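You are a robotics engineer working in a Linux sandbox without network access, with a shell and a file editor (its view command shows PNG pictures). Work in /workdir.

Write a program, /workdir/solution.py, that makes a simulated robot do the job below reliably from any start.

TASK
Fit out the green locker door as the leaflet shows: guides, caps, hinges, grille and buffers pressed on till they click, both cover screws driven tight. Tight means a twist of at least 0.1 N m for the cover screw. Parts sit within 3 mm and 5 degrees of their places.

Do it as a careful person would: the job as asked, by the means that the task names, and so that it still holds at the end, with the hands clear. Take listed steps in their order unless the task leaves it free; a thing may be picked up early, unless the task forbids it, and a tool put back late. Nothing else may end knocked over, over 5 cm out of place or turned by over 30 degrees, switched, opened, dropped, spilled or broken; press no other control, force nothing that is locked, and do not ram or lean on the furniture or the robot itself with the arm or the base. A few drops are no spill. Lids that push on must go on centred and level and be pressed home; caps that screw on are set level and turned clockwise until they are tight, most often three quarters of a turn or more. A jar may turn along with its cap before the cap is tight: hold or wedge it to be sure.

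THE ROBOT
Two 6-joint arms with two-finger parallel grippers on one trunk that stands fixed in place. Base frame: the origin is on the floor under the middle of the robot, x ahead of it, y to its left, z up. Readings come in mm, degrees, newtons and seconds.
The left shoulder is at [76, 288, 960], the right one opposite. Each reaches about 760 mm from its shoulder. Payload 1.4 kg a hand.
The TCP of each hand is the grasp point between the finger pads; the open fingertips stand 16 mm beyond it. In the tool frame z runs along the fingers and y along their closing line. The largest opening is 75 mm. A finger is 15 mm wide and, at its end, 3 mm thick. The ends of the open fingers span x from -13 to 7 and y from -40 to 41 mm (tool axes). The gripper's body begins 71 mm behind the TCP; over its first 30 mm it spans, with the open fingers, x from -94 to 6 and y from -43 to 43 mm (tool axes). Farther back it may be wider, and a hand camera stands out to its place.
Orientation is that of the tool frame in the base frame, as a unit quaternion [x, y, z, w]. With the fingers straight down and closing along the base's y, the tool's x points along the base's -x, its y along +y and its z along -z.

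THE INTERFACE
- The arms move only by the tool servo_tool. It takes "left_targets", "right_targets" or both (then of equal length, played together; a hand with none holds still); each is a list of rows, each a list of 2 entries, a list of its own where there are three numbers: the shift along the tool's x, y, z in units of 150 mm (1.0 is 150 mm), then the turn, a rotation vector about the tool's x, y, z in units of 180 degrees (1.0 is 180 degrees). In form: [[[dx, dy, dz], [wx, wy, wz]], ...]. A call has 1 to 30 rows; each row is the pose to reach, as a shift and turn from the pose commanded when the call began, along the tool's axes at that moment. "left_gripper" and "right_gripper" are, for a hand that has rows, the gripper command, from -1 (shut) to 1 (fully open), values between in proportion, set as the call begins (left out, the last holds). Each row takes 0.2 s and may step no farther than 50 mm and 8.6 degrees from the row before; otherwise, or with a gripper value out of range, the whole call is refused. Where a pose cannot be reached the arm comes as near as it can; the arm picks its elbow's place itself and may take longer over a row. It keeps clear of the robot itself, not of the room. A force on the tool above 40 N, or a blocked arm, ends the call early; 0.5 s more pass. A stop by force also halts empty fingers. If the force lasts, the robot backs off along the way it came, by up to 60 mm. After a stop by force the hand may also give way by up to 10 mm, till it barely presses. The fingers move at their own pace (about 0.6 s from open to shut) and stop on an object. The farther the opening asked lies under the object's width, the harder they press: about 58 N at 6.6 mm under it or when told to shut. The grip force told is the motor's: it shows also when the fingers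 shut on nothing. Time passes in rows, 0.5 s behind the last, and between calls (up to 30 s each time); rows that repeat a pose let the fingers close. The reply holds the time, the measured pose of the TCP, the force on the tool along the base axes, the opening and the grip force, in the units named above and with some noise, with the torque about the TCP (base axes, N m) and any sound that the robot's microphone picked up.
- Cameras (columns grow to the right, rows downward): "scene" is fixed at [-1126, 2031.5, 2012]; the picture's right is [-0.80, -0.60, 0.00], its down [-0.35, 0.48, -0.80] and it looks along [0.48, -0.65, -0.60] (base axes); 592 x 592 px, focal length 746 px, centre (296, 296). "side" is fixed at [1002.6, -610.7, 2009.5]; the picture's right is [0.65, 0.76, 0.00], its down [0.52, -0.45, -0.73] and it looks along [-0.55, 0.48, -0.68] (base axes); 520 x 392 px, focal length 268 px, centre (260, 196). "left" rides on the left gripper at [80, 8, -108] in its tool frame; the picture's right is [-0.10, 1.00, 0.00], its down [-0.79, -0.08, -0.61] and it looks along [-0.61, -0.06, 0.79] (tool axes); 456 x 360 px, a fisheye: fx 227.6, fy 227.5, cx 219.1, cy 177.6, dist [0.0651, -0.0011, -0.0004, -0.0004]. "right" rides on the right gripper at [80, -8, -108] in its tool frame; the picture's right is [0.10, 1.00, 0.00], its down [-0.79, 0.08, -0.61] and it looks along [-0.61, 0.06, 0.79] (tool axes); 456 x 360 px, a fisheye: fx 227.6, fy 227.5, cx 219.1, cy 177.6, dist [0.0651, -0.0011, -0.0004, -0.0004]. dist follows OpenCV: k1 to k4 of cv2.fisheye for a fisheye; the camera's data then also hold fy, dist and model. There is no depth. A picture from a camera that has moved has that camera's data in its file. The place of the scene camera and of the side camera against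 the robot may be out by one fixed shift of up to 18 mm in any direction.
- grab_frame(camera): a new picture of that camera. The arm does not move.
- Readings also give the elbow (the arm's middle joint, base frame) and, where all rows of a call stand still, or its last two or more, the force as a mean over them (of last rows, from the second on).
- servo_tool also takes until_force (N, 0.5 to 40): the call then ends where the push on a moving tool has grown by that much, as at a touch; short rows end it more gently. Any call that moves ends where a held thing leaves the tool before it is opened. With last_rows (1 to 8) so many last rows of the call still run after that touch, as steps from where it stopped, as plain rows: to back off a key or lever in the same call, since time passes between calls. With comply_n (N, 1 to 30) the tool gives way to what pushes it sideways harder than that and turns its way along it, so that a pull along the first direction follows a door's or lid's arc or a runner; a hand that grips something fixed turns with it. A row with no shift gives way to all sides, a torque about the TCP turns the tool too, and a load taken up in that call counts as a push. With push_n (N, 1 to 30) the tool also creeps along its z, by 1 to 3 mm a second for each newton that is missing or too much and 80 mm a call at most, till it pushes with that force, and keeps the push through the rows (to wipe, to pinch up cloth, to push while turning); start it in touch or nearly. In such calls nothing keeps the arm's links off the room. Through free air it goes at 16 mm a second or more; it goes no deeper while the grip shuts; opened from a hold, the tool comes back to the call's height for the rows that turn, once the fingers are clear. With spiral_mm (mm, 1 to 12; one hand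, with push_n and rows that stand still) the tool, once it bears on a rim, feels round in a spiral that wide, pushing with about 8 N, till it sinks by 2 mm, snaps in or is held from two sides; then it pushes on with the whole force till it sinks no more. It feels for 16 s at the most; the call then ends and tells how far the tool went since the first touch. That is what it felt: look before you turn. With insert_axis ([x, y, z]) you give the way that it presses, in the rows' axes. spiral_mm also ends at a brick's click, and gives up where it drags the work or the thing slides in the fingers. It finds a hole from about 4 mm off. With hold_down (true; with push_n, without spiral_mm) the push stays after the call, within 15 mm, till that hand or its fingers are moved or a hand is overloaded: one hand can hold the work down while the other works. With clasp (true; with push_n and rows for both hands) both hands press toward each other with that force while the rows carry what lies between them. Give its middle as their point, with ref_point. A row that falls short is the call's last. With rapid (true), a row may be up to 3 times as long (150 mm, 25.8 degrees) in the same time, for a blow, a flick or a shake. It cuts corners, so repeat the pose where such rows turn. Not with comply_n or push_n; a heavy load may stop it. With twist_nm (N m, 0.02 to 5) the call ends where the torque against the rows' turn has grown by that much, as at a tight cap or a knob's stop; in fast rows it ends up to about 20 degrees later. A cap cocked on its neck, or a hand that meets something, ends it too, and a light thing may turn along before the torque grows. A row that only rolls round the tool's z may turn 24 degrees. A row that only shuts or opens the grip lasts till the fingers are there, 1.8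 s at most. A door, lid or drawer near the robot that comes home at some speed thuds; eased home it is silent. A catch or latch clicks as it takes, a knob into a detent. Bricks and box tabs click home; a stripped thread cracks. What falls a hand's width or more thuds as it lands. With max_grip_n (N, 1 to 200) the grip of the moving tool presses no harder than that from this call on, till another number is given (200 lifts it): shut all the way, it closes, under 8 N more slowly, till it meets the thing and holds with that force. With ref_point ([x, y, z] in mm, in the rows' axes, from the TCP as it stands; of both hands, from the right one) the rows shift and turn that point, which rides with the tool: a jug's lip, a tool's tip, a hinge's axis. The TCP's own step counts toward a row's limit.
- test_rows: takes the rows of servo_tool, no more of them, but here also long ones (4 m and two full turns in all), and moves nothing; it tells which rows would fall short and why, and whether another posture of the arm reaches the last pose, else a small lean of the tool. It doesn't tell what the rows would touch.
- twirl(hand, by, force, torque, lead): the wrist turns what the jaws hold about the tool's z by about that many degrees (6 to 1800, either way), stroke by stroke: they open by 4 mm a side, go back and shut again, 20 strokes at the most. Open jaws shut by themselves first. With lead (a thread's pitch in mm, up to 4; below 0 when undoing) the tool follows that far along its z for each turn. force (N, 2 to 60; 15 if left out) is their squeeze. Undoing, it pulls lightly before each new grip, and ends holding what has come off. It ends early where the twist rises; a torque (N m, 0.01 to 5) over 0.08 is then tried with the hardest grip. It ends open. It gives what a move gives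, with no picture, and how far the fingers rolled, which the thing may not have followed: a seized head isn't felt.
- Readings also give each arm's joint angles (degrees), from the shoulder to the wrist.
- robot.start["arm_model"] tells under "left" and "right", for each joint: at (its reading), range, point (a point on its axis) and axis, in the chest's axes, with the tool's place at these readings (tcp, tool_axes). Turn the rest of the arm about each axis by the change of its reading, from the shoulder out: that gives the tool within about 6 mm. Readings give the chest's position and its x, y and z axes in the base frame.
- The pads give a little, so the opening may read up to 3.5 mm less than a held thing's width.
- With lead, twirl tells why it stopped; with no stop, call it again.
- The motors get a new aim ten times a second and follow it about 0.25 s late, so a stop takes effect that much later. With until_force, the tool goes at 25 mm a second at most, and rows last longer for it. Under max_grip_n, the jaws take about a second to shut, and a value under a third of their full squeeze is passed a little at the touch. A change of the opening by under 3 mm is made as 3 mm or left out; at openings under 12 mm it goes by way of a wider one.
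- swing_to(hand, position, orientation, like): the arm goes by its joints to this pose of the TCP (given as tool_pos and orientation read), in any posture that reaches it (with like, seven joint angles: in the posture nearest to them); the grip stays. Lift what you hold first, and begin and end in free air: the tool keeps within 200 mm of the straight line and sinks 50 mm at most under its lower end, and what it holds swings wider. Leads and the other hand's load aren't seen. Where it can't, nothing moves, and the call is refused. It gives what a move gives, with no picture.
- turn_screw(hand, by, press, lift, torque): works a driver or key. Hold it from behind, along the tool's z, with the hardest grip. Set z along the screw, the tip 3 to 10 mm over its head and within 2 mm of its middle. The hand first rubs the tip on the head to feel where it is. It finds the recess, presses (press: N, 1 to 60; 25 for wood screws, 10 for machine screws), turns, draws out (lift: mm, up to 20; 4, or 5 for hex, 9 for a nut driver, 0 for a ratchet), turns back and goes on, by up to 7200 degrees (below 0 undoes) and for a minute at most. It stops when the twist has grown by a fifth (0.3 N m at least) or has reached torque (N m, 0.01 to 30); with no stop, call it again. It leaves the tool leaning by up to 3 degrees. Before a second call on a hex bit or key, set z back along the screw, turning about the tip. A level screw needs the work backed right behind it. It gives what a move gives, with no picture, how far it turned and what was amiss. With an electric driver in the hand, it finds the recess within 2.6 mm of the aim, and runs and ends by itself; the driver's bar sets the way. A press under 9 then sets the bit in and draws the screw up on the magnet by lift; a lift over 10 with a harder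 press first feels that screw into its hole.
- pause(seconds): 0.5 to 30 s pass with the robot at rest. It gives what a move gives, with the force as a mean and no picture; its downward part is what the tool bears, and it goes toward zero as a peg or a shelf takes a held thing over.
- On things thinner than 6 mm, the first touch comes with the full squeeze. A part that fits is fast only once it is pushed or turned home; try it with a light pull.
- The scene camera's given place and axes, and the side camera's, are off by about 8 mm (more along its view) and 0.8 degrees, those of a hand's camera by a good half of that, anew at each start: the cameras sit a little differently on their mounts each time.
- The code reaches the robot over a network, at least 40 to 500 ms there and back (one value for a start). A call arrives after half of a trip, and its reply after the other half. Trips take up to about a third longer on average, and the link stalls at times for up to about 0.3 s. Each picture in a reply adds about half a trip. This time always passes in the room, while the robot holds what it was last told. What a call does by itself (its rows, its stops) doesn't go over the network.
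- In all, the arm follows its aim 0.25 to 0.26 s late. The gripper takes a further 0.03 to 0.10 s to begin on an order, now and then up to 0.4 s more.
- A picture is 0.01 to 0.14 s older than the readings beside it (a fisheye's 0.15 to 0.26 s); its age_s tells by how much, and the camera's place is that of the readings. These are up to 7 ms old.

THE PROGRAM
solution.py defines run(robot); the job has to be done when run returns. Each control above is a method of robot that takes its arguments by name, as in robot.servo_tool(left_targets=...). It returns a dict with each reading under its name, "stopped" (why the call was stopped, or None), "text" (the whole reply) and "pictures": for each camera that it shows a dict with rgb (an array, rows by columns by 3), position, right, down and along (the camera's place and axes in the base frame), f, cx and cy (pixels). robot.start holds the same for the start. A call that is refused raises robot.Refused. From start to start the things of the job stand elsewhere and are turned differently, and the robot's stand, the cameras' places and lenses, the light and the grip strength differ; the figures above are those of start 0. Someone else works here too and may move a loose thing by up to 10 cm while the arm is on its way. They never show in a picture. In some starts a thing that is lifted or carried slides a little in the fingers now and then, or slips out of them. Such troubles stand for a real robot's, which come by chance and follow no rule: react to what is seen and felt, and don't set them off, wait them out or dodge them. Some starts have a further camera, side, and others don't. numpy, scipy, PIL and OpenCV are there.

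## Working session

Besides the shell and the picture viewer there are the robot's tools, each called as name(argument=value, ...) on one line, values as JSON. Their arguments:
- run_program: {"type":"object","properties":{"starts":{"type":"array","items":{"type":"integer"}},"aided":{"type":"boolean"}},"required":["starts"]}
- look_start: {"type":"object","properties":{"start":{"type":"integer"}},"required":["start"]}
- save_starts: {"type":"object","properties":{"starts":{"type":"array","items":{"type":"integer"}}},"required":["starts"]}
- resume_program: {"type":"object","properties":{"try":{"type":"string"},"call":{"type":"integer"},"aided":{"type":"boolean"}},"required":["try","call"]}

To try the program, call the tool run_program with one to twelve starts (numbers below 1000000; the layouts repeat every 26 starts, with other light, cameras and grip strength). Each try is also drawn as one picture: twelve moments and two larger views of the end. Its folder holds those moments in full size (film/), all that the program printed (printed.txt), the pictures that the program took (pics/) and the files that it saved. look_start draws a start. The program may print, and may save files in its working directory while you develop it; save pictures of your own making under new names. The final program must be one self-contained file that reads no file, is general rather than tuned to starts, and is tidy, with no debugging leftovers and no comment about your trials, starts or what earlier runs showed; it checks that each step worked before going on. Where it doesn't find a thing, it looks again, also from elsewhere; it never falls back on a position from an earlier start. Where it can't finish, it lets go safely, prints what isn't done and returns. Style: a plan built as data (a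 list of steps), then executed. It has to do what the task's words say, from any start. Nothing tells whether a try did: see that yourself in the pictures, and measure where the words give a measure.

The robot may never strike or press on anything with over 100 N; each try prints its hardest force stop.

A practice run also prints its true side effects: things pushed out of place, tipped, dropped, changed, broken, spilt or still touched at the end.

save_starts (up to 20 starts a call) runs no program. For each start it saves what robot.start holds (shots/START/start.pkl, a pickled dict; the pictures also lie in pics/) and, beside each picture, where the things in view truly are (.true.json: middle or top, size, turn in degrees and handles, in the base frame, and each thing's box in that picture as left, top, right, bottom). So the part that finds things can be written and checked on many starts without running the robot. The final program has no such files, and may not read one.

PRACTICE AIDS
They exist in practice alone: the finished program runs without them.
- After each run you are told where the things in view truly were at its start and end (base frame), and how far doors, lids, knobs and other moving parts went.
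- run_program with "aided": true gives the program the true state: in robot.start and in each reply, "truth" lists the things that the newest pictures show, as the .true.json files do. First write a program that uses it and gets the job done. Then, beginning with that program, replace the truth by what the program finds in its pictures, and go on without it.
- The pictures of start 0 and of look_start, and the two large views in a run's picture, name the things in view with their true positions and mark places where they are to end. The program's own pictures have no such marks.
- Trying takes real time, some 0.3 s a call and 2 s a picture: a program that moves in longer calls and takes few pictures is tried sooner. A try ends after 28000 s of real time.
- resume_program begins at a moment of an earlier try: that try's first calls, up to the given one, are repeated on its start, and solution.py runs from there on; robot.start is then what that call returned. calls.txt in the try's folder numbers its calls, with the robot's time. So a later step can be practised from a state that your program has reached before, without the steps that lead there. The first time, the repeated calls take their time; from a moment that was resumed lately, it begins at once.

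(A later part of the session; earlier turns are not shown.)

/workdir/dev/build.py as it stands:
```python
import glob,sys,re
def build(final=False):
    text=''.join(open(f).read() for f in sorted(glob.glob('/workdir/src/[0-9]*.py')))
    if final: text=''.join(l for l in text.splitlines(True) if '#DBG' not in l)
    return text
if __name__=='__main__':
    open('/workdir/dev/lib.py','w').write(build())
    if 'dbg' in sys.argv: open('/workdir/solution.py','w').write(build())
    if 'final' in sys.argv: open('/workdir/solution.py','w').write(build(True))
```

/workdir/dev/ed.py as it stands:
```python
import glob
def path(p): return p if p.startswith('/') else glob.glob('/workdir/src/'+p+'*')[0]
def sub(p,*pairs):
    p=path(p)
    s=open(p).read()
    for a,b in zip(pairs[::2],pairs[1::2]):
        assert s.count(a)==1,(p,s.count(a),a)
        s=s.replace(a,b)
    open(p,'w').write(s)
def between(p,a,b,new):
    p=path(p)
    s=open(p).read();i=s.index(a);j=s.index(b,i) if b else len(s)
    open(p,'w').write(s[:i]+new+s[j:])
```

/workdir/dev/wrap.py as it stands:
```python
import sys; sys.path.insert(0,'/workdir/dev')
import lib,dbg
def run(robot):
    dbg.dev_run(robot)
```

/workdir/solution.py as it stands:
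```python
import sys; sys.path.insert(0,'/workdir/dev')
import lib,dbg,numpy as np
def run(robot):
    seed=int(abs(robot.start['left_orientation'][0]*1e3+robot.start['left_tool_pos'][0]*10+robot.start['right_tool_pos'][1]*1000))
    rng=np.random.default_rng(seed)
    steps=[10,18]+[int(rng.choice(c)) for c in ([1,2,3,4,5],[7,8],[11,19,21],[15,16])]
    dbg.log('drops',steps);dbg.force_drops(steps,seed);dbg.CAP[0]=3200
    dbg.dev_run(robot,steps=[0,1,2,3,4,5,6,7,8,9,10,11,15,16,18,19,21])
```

```bash
cd /workdir/dev; cat > e11.py <<'EOF'
from ed import sub,between
sub('74','''            except (Mishap, ValueError) as mishap:
                log("  MISHAP", mishap, *traceback.format_exception(mishap) if isinstance(mishap, ValueError) else ())  #DBG
''','''            except (Mishap, ValueError):
                log("  MISHAP", sys.exception(), *traceback.format_exception(sys.exception()) if isinstance(sys.exception(), ValueError) else ())  #DBG
''')
sub('76','''            except Mishap as mishap:
                log("  MISHAP", mishap)  #DBG
''','''            except Mishap:
                log("  MISHAP", sys.exception())  #DBG
''','''            with contextlib.suppress(Trouble):
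                if arm.load:
''','''            with contextlib.suppress(Trouble, ValueError):
                if arm.load:
''')
sub('80','''    except (Trouble, ValueError) as trouble:''','''    except Exception as trouble:''')
sub('60','''    log("      size %.1f" % step[6]) if len(views) == 1 and 0 else 0  #DBG
''','')
EOF
PYTHONPATH=. python e11.py && python build.py && cat > lint.py <<'EOF'
import ast,re,collections,build
t=build.build(True);tree=ast.parse(t)
words=collections.Counter(re.findall(r'[A-Za-z_]\w*',t))
print('once:',[w for n in ast.walk(tree) for w in ([n.name] if isinstance(n,(ast.FunctionDef,ast.ClassDef)) else [n.id] if isinstance(n,ast.Name) and isinstance(n.ctx,ast.Store) else [n.attr] if isinstance(n,ast.Attribute) and isinstance(n.ctx,ast.Store) else [a.asname or a.name for a in n.names] if isinstance(n,(ast.Import,ast.ImportFrom)) else []) if words[w]==1])
for f in ast.walk(tree):
    if isinstance(f,ast.FunctionDef):
        st={n.id for n in ast.walk(f) if isinstance(n,ast.Name) and isinstance(n.ctx,ast.Store)}|{a.arg for a in f.args.args}
        ld={n.id for n in ast.walk(f) if isinstance(n,ast.Name) and isinstance(n.ctx,ast.Load)}
        if st-ld-{'_','self'}: print(f.name,st-ld-{'_','self'})
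print(len(t.splitlines()),'lines; longest',sorted(map(len,t.splitlines()))[-5:], sum(len(l)>140 for l in t.splitlines()))
EOF
python lint.py; cat ../src/10_geometry.py | sed -n 30,225p
```

```text
once: ['agreement']
locate {'agreement'}
2868 lines; longest [147, 152, 153, 155, 159] 22


def rot(vector):
    """Rotation matrix of a rotation vector in degrees."""
    return cv2.Rodrigues(np.radians(np.asarray(vector, float)))[0]


def rotvec(matrix):
    """Rotation vector in degrees of a rotation matrix or pose."""
    m = np.asarray(matrix)[:3, :3]
    skew = np.array([m[2, 1] - m[1, 2], m[0, 2] - m[2, 0], m[1, 0] - m[0, 1]]) / 2
    sine, cosine = np.linalg.norm(skew), (np.trace(m) - 1) / 2
    if cosine > -0.99:
        return unit(skew) * np.degrees(np.arctan2(sine, cosine))
    axis = np.linalg.eigh(m + m.T)[1][:, 2]
    return axis * (1 if axis @ skew >= 0 else -1) * np.degrees(np.arctan2(sine, cosine))


def frame(place=(0, 0, 0), turn=(0, 0, 0)):
    """Pose from a position and a rotation (a vector in degrees, or a matrix)."""
    pose = np.eye(4)
    pose[:3, :3] = turn if np.ndim(turn) == 2 else rot(turn)
    pose[:3, 3] = place
    return pose


def squared(pose):
    """The nearest pose with exactly square axes."""
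    left, _, right = np.linalg.svd(pose[:3, :3].astype(float))
    return frame(pose[:3, 3], left @ right)


def inverse(pose):
    return frame(-pose[:3, :3].T @ pose[:3, 3], pose[:3, :3].T)


def carry(pose, points):
    """The points moved by a pose, or by each of many."""
    if pose.ndim > 2:
        return points @ pose[..., :3, :3].swapaxes(-1, -2) + pose[..., None, :3, 3]
    return np.asarray(points, float) @ pose[:3, :3].T + pose[:3, 3]


def shifted(pose, shift):
    return frame(pose[:3, 3] + shift, pose[:3, :3])


def nudged(pose, step, about=None):
    """The pose shifted by step[:3] and turned by step[3:] about a point, in the outer axes."""
    about = pose[:3, 3] if about is None else about
    turn = rot(step[3:6])
    return frame(turn @ (pose[:3, 3] - about) + about + step[:3], turn @ pose[:3, :3])


def offset(pose, origin):
    """The step that nudges origin into pose."""
    return np.r_[pose[:3, 3] - origin[:3, 3], rotvec(pose[:3, :3] @ origin[:3, :3].T)]


def within(step, shift, turn):
    return np.linalg.norm(step[:3]) < shift and np.linalg.norm(step[3:]) < turn


def blend(a, b, share):
    return nudged(a, offset(b, a) * share)


def lever(arm, axes=np.eye(3)):
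    """How a step along and about these axes nudges a pose that lies at the end of this arm."""
    return np.block([[axes, np.radians(np.cross(axes.T, arm)).T], [np.zeros((3, 3)), axes]])


def angle_between(a, b):
    return np.degrees(np.arccos(np.clip(unit(a) @ unit(b), -1, 1)))


def turn_onto(a, b):
    """The smallest rotation that takes direction a to direction b."""
    axis = np.cross(a, b)
    if np.linalg.norm(axis) < 1e-9:
        axis = np.cross(a, X if abs(unit(a)[0]) < 0.9 else Y)
    return rot(unit(axis) * angle_between(a, b))


def least_squares(residuals, prior, start=None, knee=2.0, rounds=6):
    """Robust Gauss-Newton fit with a zero-mean prior (spreads or a covariance). Gives the solution and the data's information."""
    pull = np.linalg.inv(prior) if np.ndim(prior) == 2 else np.diag(np.asarray(prior, float) ** -2)
    x = np.zeros(len(pull)) if start is None else np.array(start, float)
    for turn in range(rounds):
        r = residuals(x)
        if turn % 3 == 0:
            slopes = np.stack([(residuals(x + step) - r) / 0.02 for step in np.eye(len(x)) * 0.02], 1)
        weight = 1 / (1 + (r / (knee * max(1, 3 - turn))) ** 2)
        information = slopes.T @ (slopes * weight[:, None])
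        x -= np.linalg.solve(information + pull, slopes.T @ (weight * r) + pull @ x)
    return x, information


# ---------------------------------------------------------------- solid models

class Solid:
    """A convex solid of one paint, less some convex holes."""

    def __init__(self, points, paint=None, holes=()):
        points = np.asarray(points, float)
        hull = ConvexHull(points)
        self.corners = points[hull.vertices]
        _, first, face = np.unique(np.round(hull.equations, 3) + 0.0, axis=0, return_index=True, return_inverse=True)
        self.normals, self.reach = hull.equations[first, :3], -hull.equations[first, 3]
        self.paint, self.holes = paint, list(holes)
        face = face.ravel()
        self.edges = np.array([points[np.delete(hull.simplices[i], k)]
                               for i, beside in enumerate(hull.neighbors) for k, j in enumerate(beside)
                               if i < j and face[i] != face[j]])

    def edge_points(self, spacing):
        points = [self.corners]
        for a, b in self.edges:
            count = int(np.linalg.norm(b - a) // spacing)
            points.append(np.linspace(a, b, count + 2)[1:-1])
        return np.concatenate(points)

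    def distance(self, points):
        """Signed distance of the points from the solid; an underestimate off its edges."""
        return (points @ self.normals.T - self.reach).max(-1)


def box(xs, ys, zs, paint=None, holes=(), bevel=0.0):
    """A box between these bounds; its upright edges may be rounded."""
    xs, ys = sorted(xs), sorted(ys)
    plan = [(xs[i] + (1 - 2 * i) * bevel * a, ys[j] + (1 - 2 * j) * bevel * b)
            for i in (0, 1) for j in (0, 1) for a, b in ((0, 1), (0.134, 0.5), (0.5, 0.134), (1, 0))]
    return Solid([(x, y, z) for x, y in set(plan) for z in zs], paint, holes)


def peg(centre, profile, paint=None, holes=(), axis=2, sides=16):
    """A turned solid through the (radius, height) pairs of its profile."""
    angles = (np.arange(sides) + 0.5) * 2 * np.pi / sides
    grow = 2 / (1 + np.cos(np.pi / sides))
    points = np.array([(centre[0] + grow * r * np.cos(a), centre[1] + grow * r * np.sin(a), h)
                       for r, h in profile for a in angles])
    return Solid(np.roll(points, axis + 1, 1), paint, holes)


def rod(centre, radius, heights, paint=None, holes=(), axis=2, sides=16):
    return peg(centre, [(radius, h) for h in heights], paint, holes, axis, sides)


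def span(half):
    return -half, half


class Model:
    """A rigid body of solids, with numbered faces for drawing."""

    def __init__(self, *solids):
        self.solids = solids
        faces, self.paints, self.groups, self.normals, self.labels = {}, [], [], [], {}
        for solid in solids:
            for piece in [solid] + solid.holes:
                sign, paint = 1 if piece is solid else -1, piece.paint or solid.paint
                smooth = connected_components(piece.normals @ piece.normals.T > np.cos(np.radians(33)))[1]
                base, labels = len(self.paints), []
                for normal, reach, patch in zip(sign * piece.normals, sign * piece.reach, smooth):
                    key = (paint, *np.round(normal, 2) + 0.0, round(reach, 1))
                    if key not in faces:
                        faces[key] = len(self.paints)
                        self.paints.append(paint)
                        self.groups.append((base, patch))
                        self.normals.append(normal)
                    labels.append(faces[key])
                self.labels[id(solid), id(piece)] = np.array(labels)
        self.groups = np.unique(self.groups, axis=0, return_inverse=True)[1].ravel()
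        self.normals = np.array(self.normals)
        outlines = [solid.edge_points(30) for solid in solids]
        self.outline = np.concatenate(outlines)
        self.starts = np.cumsum([0] + [len(points) for points in outlines[:-1]])
        self.corners = np.concatenate([solid.corners for solid in solids])
        self.low, self.high = self.corners.min(0), self.corners.max(0)
        self.middle, self.radius = (self.low + self.high) / 2, np.linalg.norm(self.high - self.low) / 2

    def distance(self, points):
        return np.min([solid.distance(points) for solid in self.solids], 0)

    def filling(self, spacing):
        """Points that fill the body, at most this far apart."""
        filled = []
        for solid in self.solids:
            axes = [np.linspace(a + 0.2, b - 0.2, int((b - a) / spacing) + 2)
                    for a, b in zip(solid.corners.min(0), solid.corners.max(0))]
            points = np.stack(np.meshgrid(*axes), -1).reshape(-1, 3)
            filled.append(points[np.all([solid.distance(points) < 0] + [hole.distance(points) > 0 for hole in solid.holes], 0)])
        return np.concatenate(filled)


class Relief:
```

```bash
cd /workdir; cat src/30_vision.py src/40_kinematics.py
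```

```text
# ---------------------------------------------------------------- pictures

TILE, RIM, SLOTS = 8, 2, 12


class Lens:
    """A fisheye lens, with tables of its rays."""

    def __init__(self, picture):
        self.focal = np.array([picture["f"], picture["fy"]])
        self.centre = np.array([picture["cx"], picture["cy"]])
        self.bend = np.array(picture["dist"])
        self.size = np.array(picture["rgb"].shape[1::-1])
        self.tables = {}

    def stretch(self, angle):
        square = angle * angle
        return 1 + square * (self.bend[0] + square * (self.bend[1] + square * (self.bend[2] + square * self.bend[3])))

    def project(self, points):
        side = np.hypot(points[..., 0], points[..., 1]) + 1e-9
        angle = np.minimum(np.arctan2(side, points[..., 2]), 1.75)
        return self.centre + self.focal * points[..., :2] * (angle * self.stretch(angle) / side)[..., None]

    def rays(self, pixels):
        plane = (pixels - self.centre) / self.focal
        radius = angle = np.hypot(plane[..., 0], plane[..., 1]) + 1e-9
        for _ in range(8):
            angle = radius / self.stretch(angle)
        return np.concatenate([plane * (np.sin(angle) / radius)[..., None], np.cos(angle)[..., None]], -1)

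    def table(self, scale, fine):
        """Rays of fine x fine samples in each pixel of the picture shrunk by scale, with a rim around it."""
        if (scale, fine) not in self.tables:
            cols, rows = np.meshgrid(*[np.arange((n // scale + 2 * RIM) * fine) for n in self.size])
            stagger = (np.stack([rows % 2, 1 - cols % 2], -1) - 0.5) * 0.5 * (fine > 1)
            pixels = ((np.stack([cols, rows], -1) + 0.5 + stagger) / fine - RIM) * scale - 0.5
            self.tables[scale, fine] = np.moveaxis(self.rays(pixels), -1, 0).astype(np.float32).copy()
        return self.tables[scale, fine]


@functools.lru_cache
def blur_matrices(fine, blur):
    """Weights that take a tile's samples, and the borders between them, to its pixels."""
    places = (np.arange((TILE + 2 * RIM) * fine) + 0.5) / fine - RIM - 0.5
    weights = [np.exp(-0.5 * ((np.arange(TILE)[:, None] - at) / blur) ** 2) for at in (places, places[:-1] + 0.5 / fine)]
    return [(w / w.sum(1, keepdims=True)).astype(np.float32) for w in weights]


@dataclass
class Marks:
    """Edges of a body found in a picture: each point shows at this distance along its direction."""
    points: np.ndarray
    directions: np.ndarray
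    distances: np.ndarray
    spreads: np.ndarray

    def errors(self, lens, body_in_camera):
        pixels = lens.project(carry(body_in_camera, self.points))
        return ((pixels * self.directions).sum(1) - self.distances) / self.spreads


NO_MARKS = Marks(np.zeros((0, 3)), np.zeros((0, 2)), np.zeros(0), np.zeros(0))


class Drawing:
    """Bodies, as (model, pose in the camera's frame), ray-cast into a window of a picture."""

    def __init__(self, lens, bodies, window=None, scale=1, fine=1):
        self.lens, self.bodies, self.scale, self.fine = lens, bodies, scale, fine
        size = lens.size // scale
        low, high = (np.zeros(2), size) if window is None else np.asarray(window) / scale
        corner = np.clip(low // TILE, 0, size // TILE - 1).astype(int)
        self.low, self.tiles = corner * TILE, np.clip(np.ceil(high / TILE) - corner, 1, size // TILE - corner).astype(int)
        (u0, v0), (u1, v1) = self.low * fine, (self.low + self.tiles * TILE + 2 * RIM) * fine
        self.rays = lens.table(scale, fine)[:, v0:v1, u0:u1]
        self.nearness = np.full(self.rays.shape[1:], 1e-5, np.float32)
        self.label = np.zeros(self.rays.shape[1:], np.int32)
        owners, groups, self.paints = [[-1]], [[0]], ["void"]
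        for index, (model, pose) in enumerate(bodies):
            first = len(self.paints)
            if self.cast(model, pose, first):
                owners.append(np.full(len(model.paints), index))
                groups.append(model.groups + first)
                self.paints += model.paints
        self.owner, self.group = np.concatenate(owners), np.concatenate(groups)

    def cast(self, model, pose, first):
        pixels = self.lens.project(carry(pose, model.outline))
        samples = ((pixels + 0.5) / self.scale + RIM - self.low) * self.fine
        limit = self.label.shape[::-1]
        lows = np.clip(np.minimum.reduceat(samples, model.starts) - 2 * self.fine, 0, limit).astype(int)
        highs = np.clip(np.maximum.reduceat(samples, model.starts) + 2 * self.fine + 1, 0, limit).astype(int)
        shown = np.flatnonzero((highs > lows).all(1))
        eye = -pose[:3, :3].T @ pose[:3, 3]

        def crossing(piece, rays):
            """Inverse distances at which the rays enter and leave the piece's planes."""
            gaps = piece.reach - piece.normals @ eye
            slopes = (piece.normals @ pose[:3, :3].T / np.where(gaps == 0, 1e-6, gaps)[:, None]).astype(np.float32)
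            return slopes[gaps < 0] @ rays, slopes[gaps >= 0] @ rays, gaps < 0

        for index in shown:
            solid = model.solids[index]
            area = np.s_[lows[index, 1]:highs[index, 1], lows[index, 0]:highs[index, 0]]
            rays = self.rays[(slice(None), *area)].reshape(3, -1)
            enter, leave, front = crossing(solid, rays)
            if not front.any():
                continue
            near, far = enter.min(0), np.maximum(leave.max(0), self.nearness[area].ravel())
            hit = np.flatnonzero(near > far)
            near, far = near[hit], far[hit]
            label = model.labels[id(solid), id(solid)][front][enter[:, hit].argmin(0)]
            bores = [(hole, *crossing(hole, rays[:, hit])) for hole in solid.holes]
            for hole, enter, leave, front in bores + bores[-2::-1]:
                out = leave.max(0)
                inside = np.flatnonzero((near > out) & (near < enter.min(0, initial=np.inf)))
                near[inside] = out[inside]
                label[inside] = model.labels[id(solid), id(hole)][~front][leave[:, inside].argmax(0)]
            keep = near > far
            where = np.divmod(hit[keep], highs[index, 0] - lows[index, 0])
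            self.nearness[area][where], self.label[area][where] = near[keep], label[keep] + first
        return len(shown) > 0

    @property
    def area(self):
        """The pixels of the picture that are drawn."""
        return np.s_[self.low[1]:self.low[1] + self.tiles[1] * TILE, self.low[0]:self.low[0] + self.tiles[0] * TILE]

    def inner(self, samples):
        """An array of samples without its rim."""
        rim = RIM * self.fine
        return samples[rim:rim + self.tiles[1] * TILE * self.fine, rim:rim + self.tiles[0] * TILE * self.fine]

    def by_tile(self, values):
        return values.reshape(self.tiles[1], -1, self.tiles[0], len(values) // self.tiles[1]).mean((1, 3))

    def cut(self, array, chosen, shrink=(0, 0)):
        """The chosen tiles of an array of samples, with their rims."""
        side, step = (TILE + 2 * RIM) * self.fine, TILE * self.fine
        windows = np.lib.stride_tricks.sliding_window_view(array, (side - shrink[0], side - shrink[1]), (0, 1))
        return windows[chosen[0] * step, chosen[1] * step]

    def borders(self, members):
        """Where edges of these bodies run between neighbouring samples, across and down, and how near they are."""
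        owner, group = self.owner[self.label], self.group[self.label]
        wanted = np.zeros(len(self.bodies) + 1, bool)
        wanted[list(members)] = True
        slack = 1 + 4 * self.scale / self.fine / self.lens.focal[0]
        found = []
        for a, b in ((np.s_[:, :-1], np.s_[:, 1:]), (np.s_[:-1], np.s_[1:])):
            first, second = self.nearness[a], self.nearness[b]
            on_top = np.where(owner[a] > owner[b], first * slack > second, first > second * slack)
            mine = (group[a] != group[b]) & wanted[np.where(on_top, owner[a], owner[b])]
            found.append(mine * np.maximum(first, second))
        return found

    def paint(self, image, chosen, blur, loose=0.7):
        """Fit a colour to each face in each chosen tile. Gives what the edge finder and the scores need."""
        labels = self.cut(self.label, chosen)
        count = len(labels)
        present = np.flatnonzero(np.bincount(labels.ravel()))
        rank = np.zeros(present[-1] + 1, int)
        rank[present] = np.arange(len(present))
        keys = rank[labels] + len(present) * np.arange(count)[:, None, None]
        shares = np.bincount(keys.ravel(), minlength=count * len(present)).reshape(count, -1)
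        slots = min(SLOTS, (shares > 0).sum(1).max())
        order = np.argsort(-shares, 1)
        slot = np.minimum(np.argsort(order, 1), slots - 1).ravel()[keys]
        faces = order[:, :slots]
        soften = blur_matrices(self.fine, blur)[0]
        masks = (slot[:, None] == np.arange(slots)[:, None, None]).astype(np.float32)
        cover = (soften @ masks @ soften.T).reshape(count, slots, -1)
        windows = np.lib.stride_tricks.sliding_window_view(image, (TILE, TILE), (0, 1))
        seen = windows[self.low[1] + chosen[0] * TILE, self.low[0] + chosen[1] * TILE].reshape(count, 3, -1).swapaxes(1, 2)
        gram, sums = cover @ cover.swapaxes(1, 2), cover @ seen
        total = np.bincount((faces[:, :, None] * len(present) + faces[:, None]).ravel(), gram.ravel(), len(present) ** 2)
        total = total.reshape(len(present), -1) + 1e-3 * np.eye(len(present))
        for family, pull in ((self.group[present], 0.8), (np.array(self.paints)[present], 0.3)):
            same = family[:, None] == family
            total += pull * (np.eye(len(present)) - same / same.sum(1))
        pooled = np.zeros((len(present), 3))
        np.add.at(pooled, faces, sums)
        typical = np.linalg.solve(total, pooled)
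        solver = np.linalg.inv(gram + loose * np.eye(slots)).astype(np.float32)
        colours = solver @ (sums + loose * typical[faces]).astype(np.float32)
        return slot, present[faces], cover, solver, colours, seen - cover.swapaxes(1, 2) @ colours

    def misfit(self, image, chosen):
        """For each chosen tile, the log of what is left unexplained when every face takes its own colour."""
        return np.log((self.paint(image, chosen, 0.8)[-1] ** 2).mean((1, 2)) + 4)

    def marks(self, image, members, blur=0.75, most=400):
        """Where the edges of these bodies really lie, as points in the frame of the first of them."""
        across, down = self.borders(members)
        rim, step = RIM * self.fine, TILE * self.fine
        near = np.maximum(self.inner(across), self.inner(down))
        rows, cols = np.nonzero(near)
        tile = rows // step * self.tiles[0] + cols // step
        counts = np.bincount(tile, minlength=self.tiles.prod())
        picked = np.flatnonzero(counts >= 3 * self.fine)
        if not len(picked):
            return NO_MARKS
        picked = picked[np.argsort(-counts[picked] * (1 + picked * 0.618 % 1), kind="stable")[:most]]
        chosen = np.divmod(picked, self.tiles[0])
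        spots = self.rays[:, rows + rim, cols + rim] / near[rows, cols]
        spots = np.stack([np.bincount(tile, axis, len(counts))[picked] for axis in spots], 1) / counts[picked, None]

        slot, _, cover, solver, colours, error = self.paint(image, chosen, blur)
        drawn = np.moveaxis(colours[np.arange(len(picked))[:, None, None], slot], -1, 1)
        soften, between = blur_matrices(self.fine, blur)
        slopes = np.stack([soften @ (np.diff(drawn, axis=3) * (self.cut(across, chosen, (0, 1)) > 0)[:, None]) @ between.T,
                           between @ (np.diff(drawn, axis=2) * (self.cut(down, chosen, (1, 0)) > 0)[:, None]) @ soften.T], 1)
        slopes = -self.fine * slopes.reshape(len(picked), 6, -1)
        free = slopes - (slopes @ cover.swapaxes(1, 2)) @ solver @ cover
        slopes, free = slopes.reshape(len(picked), 2, -1), free.reshape(len(picked), 2, -1)
        error = error.swapaxes(1, 2).reshape(len(picked), -1)
        strength, directions = np.linalg.eigh((slopes @ free.swapaxes(1, 2)).astype(float))
        strength = np.maximum(strength, 1e-3)
        directions = directions.swapaxes(1, 2)
        shifts = (directions @ (slopes @ error[..., None]))[..., 0] / strength
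        noise = np.maximum((error ** 2).sum(1) - (strength * shifts ** 2).sum(1), 0) / error.shape[1] + 3
        spreads = np.sqrt(8 * noise[:, None] / np.maximum(strength - 0.08 * strength[:, 1:], 1e-3) + 0.15 ** 2)
        tiles, ways = np.nonzero(spreads < 1.0)
        directions, spots = directions[tiles, ways], spots[tiles]
        distances = (self.lens.project(spots) * directions).sum(1) + self.scale * np.clip(1.2 * shifts[tiles, ways], -2.5, 2.5)
        return Marks(carry(inverse(self.bodies[members[0]][1]), spots), directions, distances, self.scale * spreads[tiles, ways])


# ---------------------------------------------------------------- arm kinematics

JOINT_POINTS = np.array([[60, 0, 0], [80, 0, 0], [80, 0, 264], [325, 0, 324], [325, 0, 250], [325, 0, 250.0]])
JOINT_AXES = np.array([Z, Y, Y, Y, X, Z])
JOINT_LOW = np.array([-148, -88, -88, -178, -88, -118.0])
JOINT_HIGH = np.array([148, 118, 85, -2, 88, 118.0])
UPPER_ARM, FOREARM, WRIST = 264.0, np.hypot(245, 60), 74.0
# A straighter elbow than this may flip over, and then the force readings run wild.
LEAST_BEND = 10.0
ELBOW_STRAIGHT = -np.degrees(np.arctan2(245, 60))
# Balls around the hand's bulky places (centre in the tool's frame, radius), which have to stay ahead of the trunk.
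HAND_BALLS = np.array([(85, 0, -115, 18), (-44, 0, -166, 28), (-76, 28, -85, 20), (-76, -28, -85, 20)])
TRUNK = 173.0
DOWN = np.diag([-1.0, 1, -1])


def shoulder(hand):
    return np.array([0, 300.0 * SIDE[hand], 960])


def joint_angles(hand, reading):
    """The six joint angles of the model, from the seven that are read."""
    q, s = reading[f"{hand}_joint angles"], SIDE[hand]
    return np.array([-s * q[0], q[1], q[3] - 90, q[4] - 90, s * (q[5] - 90), s * q[6]])


def forward(hand, joints):
    """The tool's pose in the base frame, with a point on each joint's axis and its direction."""
    pose, points, axes = frame(shoulder(hand)), [], []
    for point, axis, angle in zip(JOINT_POINTS, JOINT_AXES, joints):
        points.append(carry(pose, point))
        axes.append(pose[:3, :3] @ axis)
        turn = rot(axis * angle)
        pose = pose @ frame(point - turn @ point, turn)
    return pose @ frame((281, 0, 83.7), DOWN), np.array(points), np.array(axes)


def solve(hand, poses, zero=(0,) * 6):
    """Joint angles for one or many tool poses, and how far inside the arm's range they lie (below 0: outside)."""
    turn = poses[..., :3, :3] @ DOWN
    wrist = poses[..., :3, 3] + poses[..., :3, :3] @ [-44, 0, -166.3] - shoulder(hand) - 60 * X
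    heading = np.arctan2(wrist[..., 1], wrist[..., 0])
    c, s = np.cos(heading)[..., None], np.sin(heading)[..., None]
    ahead, aside = c * turn[..., 0, :] + s * turn[..., 1, :], c * turn[..., 1, :] - s * turn[..., 0, :]
    pitch = np.arctan2(ahead[..., 2], turn[..., 2, 2])
    out = np.hypot(wrist[..., 0], wrist[..., 1]) - 20 + WRIST * np.sin(pitch)
    up = wrist[..., 2] + WRIST * np.cos(pitch)
    cosine = (out ** 2 + up ** 2 - UPPER_ARM ** 2 - FOREARM ** 2) / (2 * UPPER_ARM * FOREARM)
    straightest = np.cos(np.radians(LEAST_BEND + max(zero[2], -3)))
    bend = np.arccos(np.clip(cosine, -1, straightest))
    lift = np.arctan2(out, up) - np.arctan2(FOREARM * np.sin(bend), UPPER_ARM + FOREARM * np.cos(bend))
    elbow = bend + np.radians(ELBOW_STRAIGHT)
    joints = np.degrees(np.stack([heading, lift, elbow, pitch - lift - elbow, np.arcsin(np.clip(-aside[..., 2], -1, 1)),
                                  np.arctan2(aside[..., 0], aside[..., 1])], -1)) - zero
    stretch = (straightest - cosine) * UPPER_ARM * FOREARM / (UPPER_ARM + FOREARM) / 2
    ahead = (poses[..., 0, :3] @ HAND_BALLS[:, :3].T - HAND_BALLS[:, 3]).min(-1) + poses[..., 0, 3] - TRUNK
    return joints, np.min([np.minimum(joints - JOINT_LOW, JOINT_HIGH - joints).min(-1), stretch, ahead / 3], 0)


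def jacobian(tool, points, axes):
    return np.r_[np.radians(np.cross(axes, tool[:3, 3] - points)).T, axes.T]


def gravity_torques(tool, points, axes):
    """Rough torques (N m) of the arm's own weight at its joints."""
    masses = ((points[2], 1.2, 1), ((points[2] + points[3]) / 2, 1.0, 2), (points[3], 0.5, 2), (points[4], 0.5, 3),
              (carry(tool, (-44, 0, -110)), 1.0, 5))
    return sum(9.81e-3 * mass * (np.cross(place - points, -Z) * axes).sum(1) * (np.arange(6) <= link)
               for place, mass, link in masses)


def leaning(yaw, pitch):
    """The tool's orientation when it points down but for a lean by pitch toward the heading yaw."""
    return rot(yaw * Z) @ rot(-pitch * Y) @ DOWN
```

```bash
cd /workdir/dev; grep -h -o "ok [0-9.]*$" ../runs/04[678]*/trace.txt | awk '{printf "%.1f\n",$2}' | sort | uniq -c | tr '\n' ' '; cp wrap.py ../solution.py; python build.py; cp -r ../src ../src_049
```

```text
      2 0.0       1 0.2       1 0.3      10 0.4     138 0.5     817 0.6    2185 0.7    1932 0.8      17 0.9 
```

run_program(starts=[208,211,231,229,218,214,233])

```text
start 208: the program ran to its end; ended at 2528 s after 1408 calls; force stops 0; side effects: none; picture: runs/049_start208/film.png
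truly, at the start (base frame, mm): lock case middle [354.0, 146.0, 757.0], turned -13.0 degrees; latch follower middle [545.0, 84.0, 766.0], turned -88.0 degrees; profile barrel middle [482.0, 75.0, 765.0], turned -8.0 degrees; dead bolt middle [560.0, 127.0, 764.0], turned -110.0 degrees; flat latch rod middle [540.0, 225.0, 766.0], turned 0.0 degrees; flat latch rod middle [540.0, 275.0, 766.0], turned 0.0 degrees; green lock cover middle [349.0, -482.0, 762.0], turned -90.0 degrees; door stiffener middle [373.0, -120.0, 760.0], turned -90.0 degrees; rod guide middle [493.0, 329.0, 748.0], turned 72.0 degrees; door buffer middle [691.0, -327.0, 751.0], turned -7.0 degrees; clip-on hinge middle [334.0, -360.0, 765.0], turned -80.0 degrees; cover screw middle [390.0, -314.0, 756.0], turned -70.0 degrees; rod guide middle [435.0, 121.0, 760.0], turned 31.0 degrees; push cap middle [694.0, -366.0, 748.0], turned 84.0 degrees; clip-on hinge middle [487.0, -459.0, 765.0], turned 134.0 degrees; vent grille middle [517.0, -353.0, 760.0], turned -123.0 degrees
truly, at the end (base frame, mm): lock case middle [481.0, -120.0, 760.0], turned -90.0 degrees; flat latch rod middle [496.0, -206.0, 771.0], turned -90.0 degrees; flat latch rod middle [466.0, -35.0, 771.0], turned 90.0 degrees; green lock cover middle [480.0, -120.0, 772.0], turned 90.0 degrees; door stiffener middle [558.0, -120.0, 763.0], turned 90.0 degrees; rod guide middle [496.0, -255.0, 768.0], turned -90.0 degrees; push cap middle [558.0, 22.0, 767.0], turned 117.0 degrees; door buffer middle [444.0, -17.0, 766.0], turned 118.0 degrees; clip-on hinge middle [615.0, -12.0, 768.0], turned -90.0 degrees; cover screw middle [481.0, -52.0, 783.0], turned 122.0 degrees; rod guide middle [466.0, 15.0, 768.0], turned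 90.0 degrees; door buffer middle [444.0, -223.0, 766.0], turned -4.0 degrees; clip-on hinge middle [615.0, -228.0, 768.0], turned -90.0 degrees; cover screw middle [481.0, -188.0, 783.0], turned 147.0 degrees; vent grille middle [612.0, -120.0, 763.0], turned 90.0 degrees; amber screwdriver middle [518.0, -522.0, 772.0], turned 0.0 degrees
failed: []

start 211: the program ran to its end; ended at 3279 s after 1618 calls; force stops 0; side effects: none; picture: runs/049_start211/film.png
truly, at the start (base frame, mm): lock case middle [353.0, 212.0, 757.0], turned -96.0 degrees; latch follower middle [444.0, 250.0, 766.0], turned -145.0 degrees; profile barrel middle [387.0, 304.0, 765.0], turned -77.0 degrees; dead bolt middle [575.0, 212.0, 764.0], turned 146.0 degrees; flat latch rod middle [540.0, 325.0, 766.0], turned 0.0 degrees; flat latch rod middle [540.0, 375.0, 766.0], turned 0.0 degrees; green lock cover middle [351.0, -385.0, 762.0], turned 89.0 degrees; door stiffener middle [373.0, -20.0, 760.0], turned -90.0 degrees; rod guide middle [522.0, 419.0, 754.0], turned 121.0 degrees; door buffer middle [656.0, -243.0, 759.0], turned 110.0 degrees; clip-on hinge middle [628.0, -350.0, 765.0], turned 108.0 degrees; rod guide middle [394.0, 364.0, 760.0], turned -147.0 degrees; push cap middle [730.0, -307.0, 748.0], turned -91.0 degrees; door buffer middle [587.0, -212.0, 759.0], turned 96.0 degrees; clip-on hinge middle [335.0, -225.0, 765.0], turned -44.0 degrees; cover screw middle [328.0, -119.0, 750.0], turned 179.0 degrees
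truly, at the end (base frame, mm): lock case middle [480.0, -20.0, 760.0], turned -91.0 degrees; flat latch rod middle [495.0, -106.0, 771.0], turned -90.0 degrees; flat latch rod middle [466.0, 64.0, 771.0], turned 90.0 degrees; green lock cover middle [480.0, -19.0, 772.0], turned -91.0 degrees; door stiffener middle [557.0, -20.0, 763.0], turned -90.0 degrees; rod guide middle [495.0, -155.0, 768.0], turned -90.0 degrees; push cap middle [557.0, 122.0, 767.0], turned 154.0 degrees; door buffer middle [443.0, 83.0, 766.0], turned -156.0 degrees; clip-on hinge middle [615.0, -128.0, 768.0], turned -89.0 degrees; cover screw middle [480.0, -88.0, 783.0], turned -61.0 degrees; rod guide middle [465.0, 115.0, 768.0], turned 90.0 degrees; push cap middle [557.0, -162.0, 767.0], turned -150.0 degrees; door buffer middle [443.0, -123.0, 766.0], turned 128.0 degrees; clip-on hinge middle [615.0, 88.0, 768.0], turned -90.0 degrees; vent grille middle [611.0, -20.0, 763.0], turned 90.0 degrees; amber screwdriver middle [518.0, -422.0, 772.0], turned 0.0 degrees
failed: []

start 231: the program ran to its end; ended at 3783 s after 1910 calls; force stops 0; side effects: none; picture: runs/049_start231/film.png
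truly, at the start (base frame, mm): lock case middle [410.0, 195.0, 757.0], turned -40.0 degrees; latch follower middle [525.0, 208.0, 766.0], turned -10.0 degrees; profile barrel middle [568.0, 202.0, 765.0], turned -22.0 degrees; dead bolt middle [606.0, 143.0, 764.0], turned 51.0 degrees; flat latch rod middle [590.0, 275.0, 766.0], turned 0.0 degrees; flat latch rod middle [590.0, 325.0, 766.0], turned 0.0 degrees; green lock cover middle [490.0, -405.0, 768.0], turned 0.0 degrees; door stiffener middle [423.0, -70.0, 760.0], turned -90.0 degrees; rod guide middle [462.0, 292.0, 760.0], turned -54.0 degrees; door buffer middle [751.0, -377.0, 747.0], turned 49.0 degrees; clip-on hinge middle [503.0, -315.0, 765.0], turned -90.0 degrees; rod guide middle [547.0, 128.0, 760.0], turned -156.0 degrees; push cap middle [743.0, -245.0, 748.0], turned -110.0 degrees; door buffer middle [621.0, -313.0, 759.0], turned 99.0 degrees; clip-on hinge middle [567.0, -346.0, 765.0], turned 0.0 degrees; cover screw middle [358.0, -366.0, 744.0], turned 111.0 degrees
truly, at the end (base frame, mm): lock case middle [531.0, -70.0, 760.0], turned -90.0 degrees; flat latch rod middle [546.0, -157.0, 771.0], turned -90.0 degrees; flat latch rod middle [517.0, 15.0, 771.0], turned 90.0 degrees; green lock cover middle [530.0, -70.0, 772.0], turned 89.0 degrees; door stiffener middle [607.0, -70.0, 763.0], turned 90.0 degrees; rod guide middle [516.0, 65.0, 768.0], turned 90.0 degrees; push cap middle [608.0, 72.0, 767.0], turned -43.0 degrees; door buffer middle [494.0, 33.0, 766.0], turned 10.0 degrees; clip-on hinge middle [666.0, 38.0, 768.0], turned -90.0 degrees; cover screw middle [531.0, -138.0, 783.0], turned 89.0 degrees; rod guide middle [546.0, -205.0, 768.0], turned 89.0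 degrees; push cap middle [608.0, -212.0, 767.0], turned 139.0 degrees; door buffer middle [494.0, -173.0, 766.0], turned 173.0 degrees; clip-on hinge middle [666.0, -178.0, 768.0], turned -90.0 degrees; cover screw middle [502.0, -386.0, 756.0], turned -105.0 degrees; vent grille middle [662.0, -70.0, 763.0], turned 90.0 degrees
failed: ['11 a cover screw is nowhere to be seen', '13 a cover screw is nowhere to be seen']

start 229: the program ran to its end; ended at 2420 s after 1368 calls; force stops 0; side effects: none; picture: runs/049_start229/film.png
truly, at the start (base frame, mm): lock case middle [375.0, 41.0, 757.0], turned -91.0 degrees; latch follower middle [534.0, 120.0, 766.0], turned -76.0 degrees; profile barrel middle [533.0, 276.0, 753.0], turned -125.0 degrees; dead bolt middle [683.0, 77.0, 761.0], turned 111.0 degrees; flat latch rod middle [540.0, 175.0, 766.0], turned 0.0 degrees; flat latch rod middle [540.0, 225.0, 766.0], turned 0.0 degrees; green lock cover middle [440.0, -505.0, 768.0], turned 0.0 degrees; door stiffener middle [384.0, -198.0, 760.0], turned -92.0 degrees; rod guide middle [437.0, 53.0, 760.0], turned -89.0 degrees; push cap middle [580.0, -392.0, 761.0], turned -90.0 degrees; door buffer middle [598.0, -486.0, 759.0], turned 57.0 degrees; clip-on hinge middle [461.0, -420.0, 765.0], turned 73.0 degrees; cover screw middle [323.0, -371.0, 749.0], turned -55.0 degrees; rod guide middle [406.0, 153.0, 760.0], turned 69.0 degrees; push cap middle [635.0, -474.0, 761.0], turned 3.0 degrees; door buffer middle [668.0, -369.0, 759.0], turned -26.0 degrees
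truly, at the end (base frame, mm): lock case middle [481.0, -170.0, 760.0], turned -90.0 degrees; flat latch rod middle [496.0, -255.0, 771.0], turned -90.0 degrees; flat latch rod middle [466.0, -85.0, 771.0], turned 90.0 degrees; green lock cover middle [480.0, -171.0, 772.0], turned -90.0 degrees; door stiffener middle [558.0, -170.0, 763.0], turned -90.0 degrees; rod guide middle [496.0, -305.0, 768.0], turned 90.0 degrees; push cap middle [558.0, -28.0, 767.0], turned 12.0 degrees; door buffer middle [444.0, -67.0, 766.0], turned 169.0 degrees; clip-on hinge middle [615.0, -278.0, 768.0], turned -90.0 degrees; rod guide middle [466.0, -35.0, 768.0], turned -90.0 degrees; clip-on hinge middle [615.0, -62.0, 768.0], turned -90.0 degrees; vent grille middle [612.0, -170.0, 763.0], turned 90.0 degrees; amber screwdriver middle [518.0, -572.0, 772.0], turned 0.0 degrees
failed: []

start 218: the program ran to its end; ended at 2632 s after 1384 calls; force stops 0; side effects: none; picture: runs/049_start218/film.png
truly, at the start (base frame, mm): lock case middle [364.0, 127.0, 757.0], turned 116.0 degrees; latch follower middle [326.0, -55.0, 755.0], turned -157.0 degrees; profile barrel middle [467.0, 279.0, 753.0], turned -108.0 degrees; dead bolt middle [663.0, 91.0, 764.0], turned -138.0 degrees; flat latch rod middle [540.0, 175.0, 766.0], turned 0.0 degrees; flat latch rod middle [540.0, 225.0, 766.0], turned 0.0 degrees; green lock cover middle [440.0, -505.0, 768.0], turned 0.0 degrees; door stiffener middle [373.0, -170.0, 760.0], turned -90.0 degrees; rod guide middle [438.0, 94.0, 760.0], turned 94.0 degrees; push cap middle [581.0, -375.0, 761.0], turned -13.0 degrees; door buffer middle [666.0, -387.0, 759.0], turned -156.0 degrees; clip-on hinge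 middle [470.0, -394.0, 765.0], turned 158.0 degrees; cover screw middle [415.0, -455.0, 756.0], turned 152.0 degrees; rod guide middle [493.0, 134.0, 760.0], turned -139.0 degrees; push cap middle [617.0, -449.0, 761.0], turned 108.0 degrees; door buffer middle [667.0, -461.0, 759.0], turned 140.0 degrees
truly, at the end (base frame, mm): lock case middle [481.0, -170.0, 760.0], turned -90.0 degrees; profile barrel middle [481.0, -143.0, 768.0], turned -90.0 degrees; flat latch rod middle [496.0, -255.0, 771.0], turned -90.0 degrees; flat latch rod middle [466.0, -85.0, 771.0], turned 90.0 degrees; green lock cover middle [480.0, -171.0, 772.0], turned -90.0 degrees; door stiffener middle [558.0, -170.0, 763.0], turned -90.0 degrees; rod guide middle [466.0, -35.0, 768.0], turned 90.0 degrees; push cap middle [558.0, -28.0, 767.0], turned 66.0 degrees; clip-on hinge middle [615.0, -62.0, 768.0], turned -89.0 degrees; door buffer middle [444.0, -67.0, 766.0], turned -58.0 degrees; clip-on hinge middle [615.0, -278.0, 768.0], turned -90.0 degrees; vent grille middle [612.0, -170.0, 763.0], turned -90.0 degrees; amber screwdriver middle [518.0, -572.0, 772.0], turned 0.0 degrees
failed: []

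start 214: the program ran to its end; ended at 2513 s after 1420 calls; force stops 0; side effects: none; picture: runs/049_start214/film.png
truly, at the start (base frame, mm): lock case middle [363.0, 166.0, 757.0], turned -43.0 degrees; latch follower middle [470.0, 105.0, 766.0], turned -90.0 degrees; profile barrel middle [527.0, 82.0, 765.0], turned -163.0 degrees; dead bolt middle [589.0, 77.0, 764.0], turned 67.0 degrees; flat latch rod middle [540.0, 225.0, 766.0], turned 0.0 degrees; flat latch rod middle [540.0, 275.0, 766.0], turned 0.0 degrees; green lock cover middle [440.0, -455.0, 768.0], turned 0.0 degrees; door stiffener middle [373.0, -120.0, 760.0], turned -90.0 degrees; rod guide middle [312.0, 73.0, 748.0], turned 82.0 degrees; push cap middle [671.0, -157.0, 761.0], turned -160.0 degrees; door buffer middle [619.0, -324.0, 759.0], turned 73.0 degrees; clip-on hinge middle [453.0, -365.0, 765.0], turned -90.0 degrees; cover screw middle [359.0, -342.0, 756.0], turned -99.0 degrees; rod guide middle [571.0, 320.0, 754.0], turned 54.0 degrees; push cap middle [584.0, -321.0, 761.0], turned -93.0 degrees; door buffer middle [666.0, -350.0, 759.0], turned 154.0 degrees
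truly, at the end (base frame, mm): lock case middle [481.0, -120.0, 760.0], turned -90.0 degrees; flat latch rod middle [496.0, -206.0, 771.0], turned -90.0 degrees; flat latch rod middle [466.0, -35.0, 771.0], turned 90.0 degrees; green lock cover middle [481.0, -120.0, 772.0], turned 89.0 degrees; door stiffener middle [558.0, -120.0, 763.0], turned 90.0 degrees; rod guide middle [466.0, 15.0, 768.0], turned 89.0 degrees; push cap middle [558.0, -262.0, 767.0], turned -89.0 degrees; door buffer middle [444.0, -17.0, 766.0], turned 169.0 degrees; clip-on hinge middle [615.0, -228.0, 768.0], turned -90.0 degrees; rod guide middle [496.0, -255.0, 768.0], turned 90.0 degrees; push cap middle [558.0, 22.0, 767.0], turned 7.0 degrees; door buffer middle [444.0, -223.0, 766.0], turned -150.0 degrees; clip-on hinge middle [615.0, -12.0, 768.0], turned -89.0 degrees; cover screw middle [481.0, -188.0, 783.0], turned -60.0 degrees; vent grille middle [612.0, -120.0, 763.0], turned 90.0 degrees; amber screwdriver middle [518.0, -522.0, 772.0], turned 0.0 degrees
failed: []

start 233: the program ran to its end; ended at 2792 s after 1385 calls; force stops 0; side effects: none; picture: runs/049_start233/film.png
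truly, at the start (base frame, mm): lock case middle [314.0, 268.0, 757.0], turned -178.0 degrees; latch follower middle [355.0, 374.0, 766.0], turned 3.0 degrees; profile barrel middle [490.0, 205.0, 765.0], turned -90.0 degrees; dead bolt middle [607.0, 291.0, 764.0], turned 8.0 degrees; flat latch rod middle [490.0, 325.0, 766.0], turned 0.0 degrees; flat latch rod middle [490.0, 375.0, 766.0], turned 0.0 degrees; green lock cover middle [390.0, -355.0, 768.0], turned 0.0 degrees; door stiffener middle [323.0, -20.0, 760.0], turned -90.0 degrees; rod guide middle [365.0, 190.0, 760.0], turned 33.0 degrees; push cap middle [509.0, -233.0, 761.0], turned -137.0 degrees; door buffer middle [525.0, -266.0, 759.0], turned 62.0 degrees; clip-on hinge middle [397.0, -298.0, 765.0], turned 178.0 degrees; cover screw middle [519.0, -370.0, 756.0], turned 6.0 degrees; rod guide middle [421.0, 428.0, 753.0], turned 114.0 degrees; push cap middle [582.0, -275.0, 761.0], turned 40.0 degrees; door buffer middle [620.0, 22.0, 759.0], turned 93.0 degrees
truly, at the end (base frame, mm): lock case middle [431.0, -20.0, 760.0], turned -90.0 degrees; flat latch rod middle [416.0, 65.0, 771.0], turned 90.0 degrees; flat latch rod middle [447.0, -105.0, 771.0], turned -90.0 degrees; green lock cover middle [430.0, -19.0, 772.0], turned 90.0 degrees; door stiffener middle [508.0, -21.0, 763.0], turned -90.0 degrees; rod guide middle [416.0, 115.0, 768.0], turned -90.0 degrees; push cap middle [508.0, 122.0, 767.0], turned -120.0 degrees; door buffer middle [394.0, -123.0, 766.0], turned -114.0 degrees; clip-on hinge middle [565.0, -128.0, 768.0], turned -90.0 degrees; rod guide middle [446.0, -155.0, 768.0], turned 90.0 degrees; push cap middle [508.0, -162.0, 767.0], turned 59.0 degrees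; door buffer middle [394.0, 83.0, 766.0], turned 142.0 degrees; clip-on hinge middle [565.0, 88.0, 768.0], turned -89.0 degrees; cover screw middle [431.0, -88.0, 783.0], turned -158.0 degrees; vent grille middle [562.0, -20.0, 763.0], turned -90.0 degrees; amber screwdriver middle [468.0, -422.0, 772.0], turned 0.0 degrees
failed: []
```

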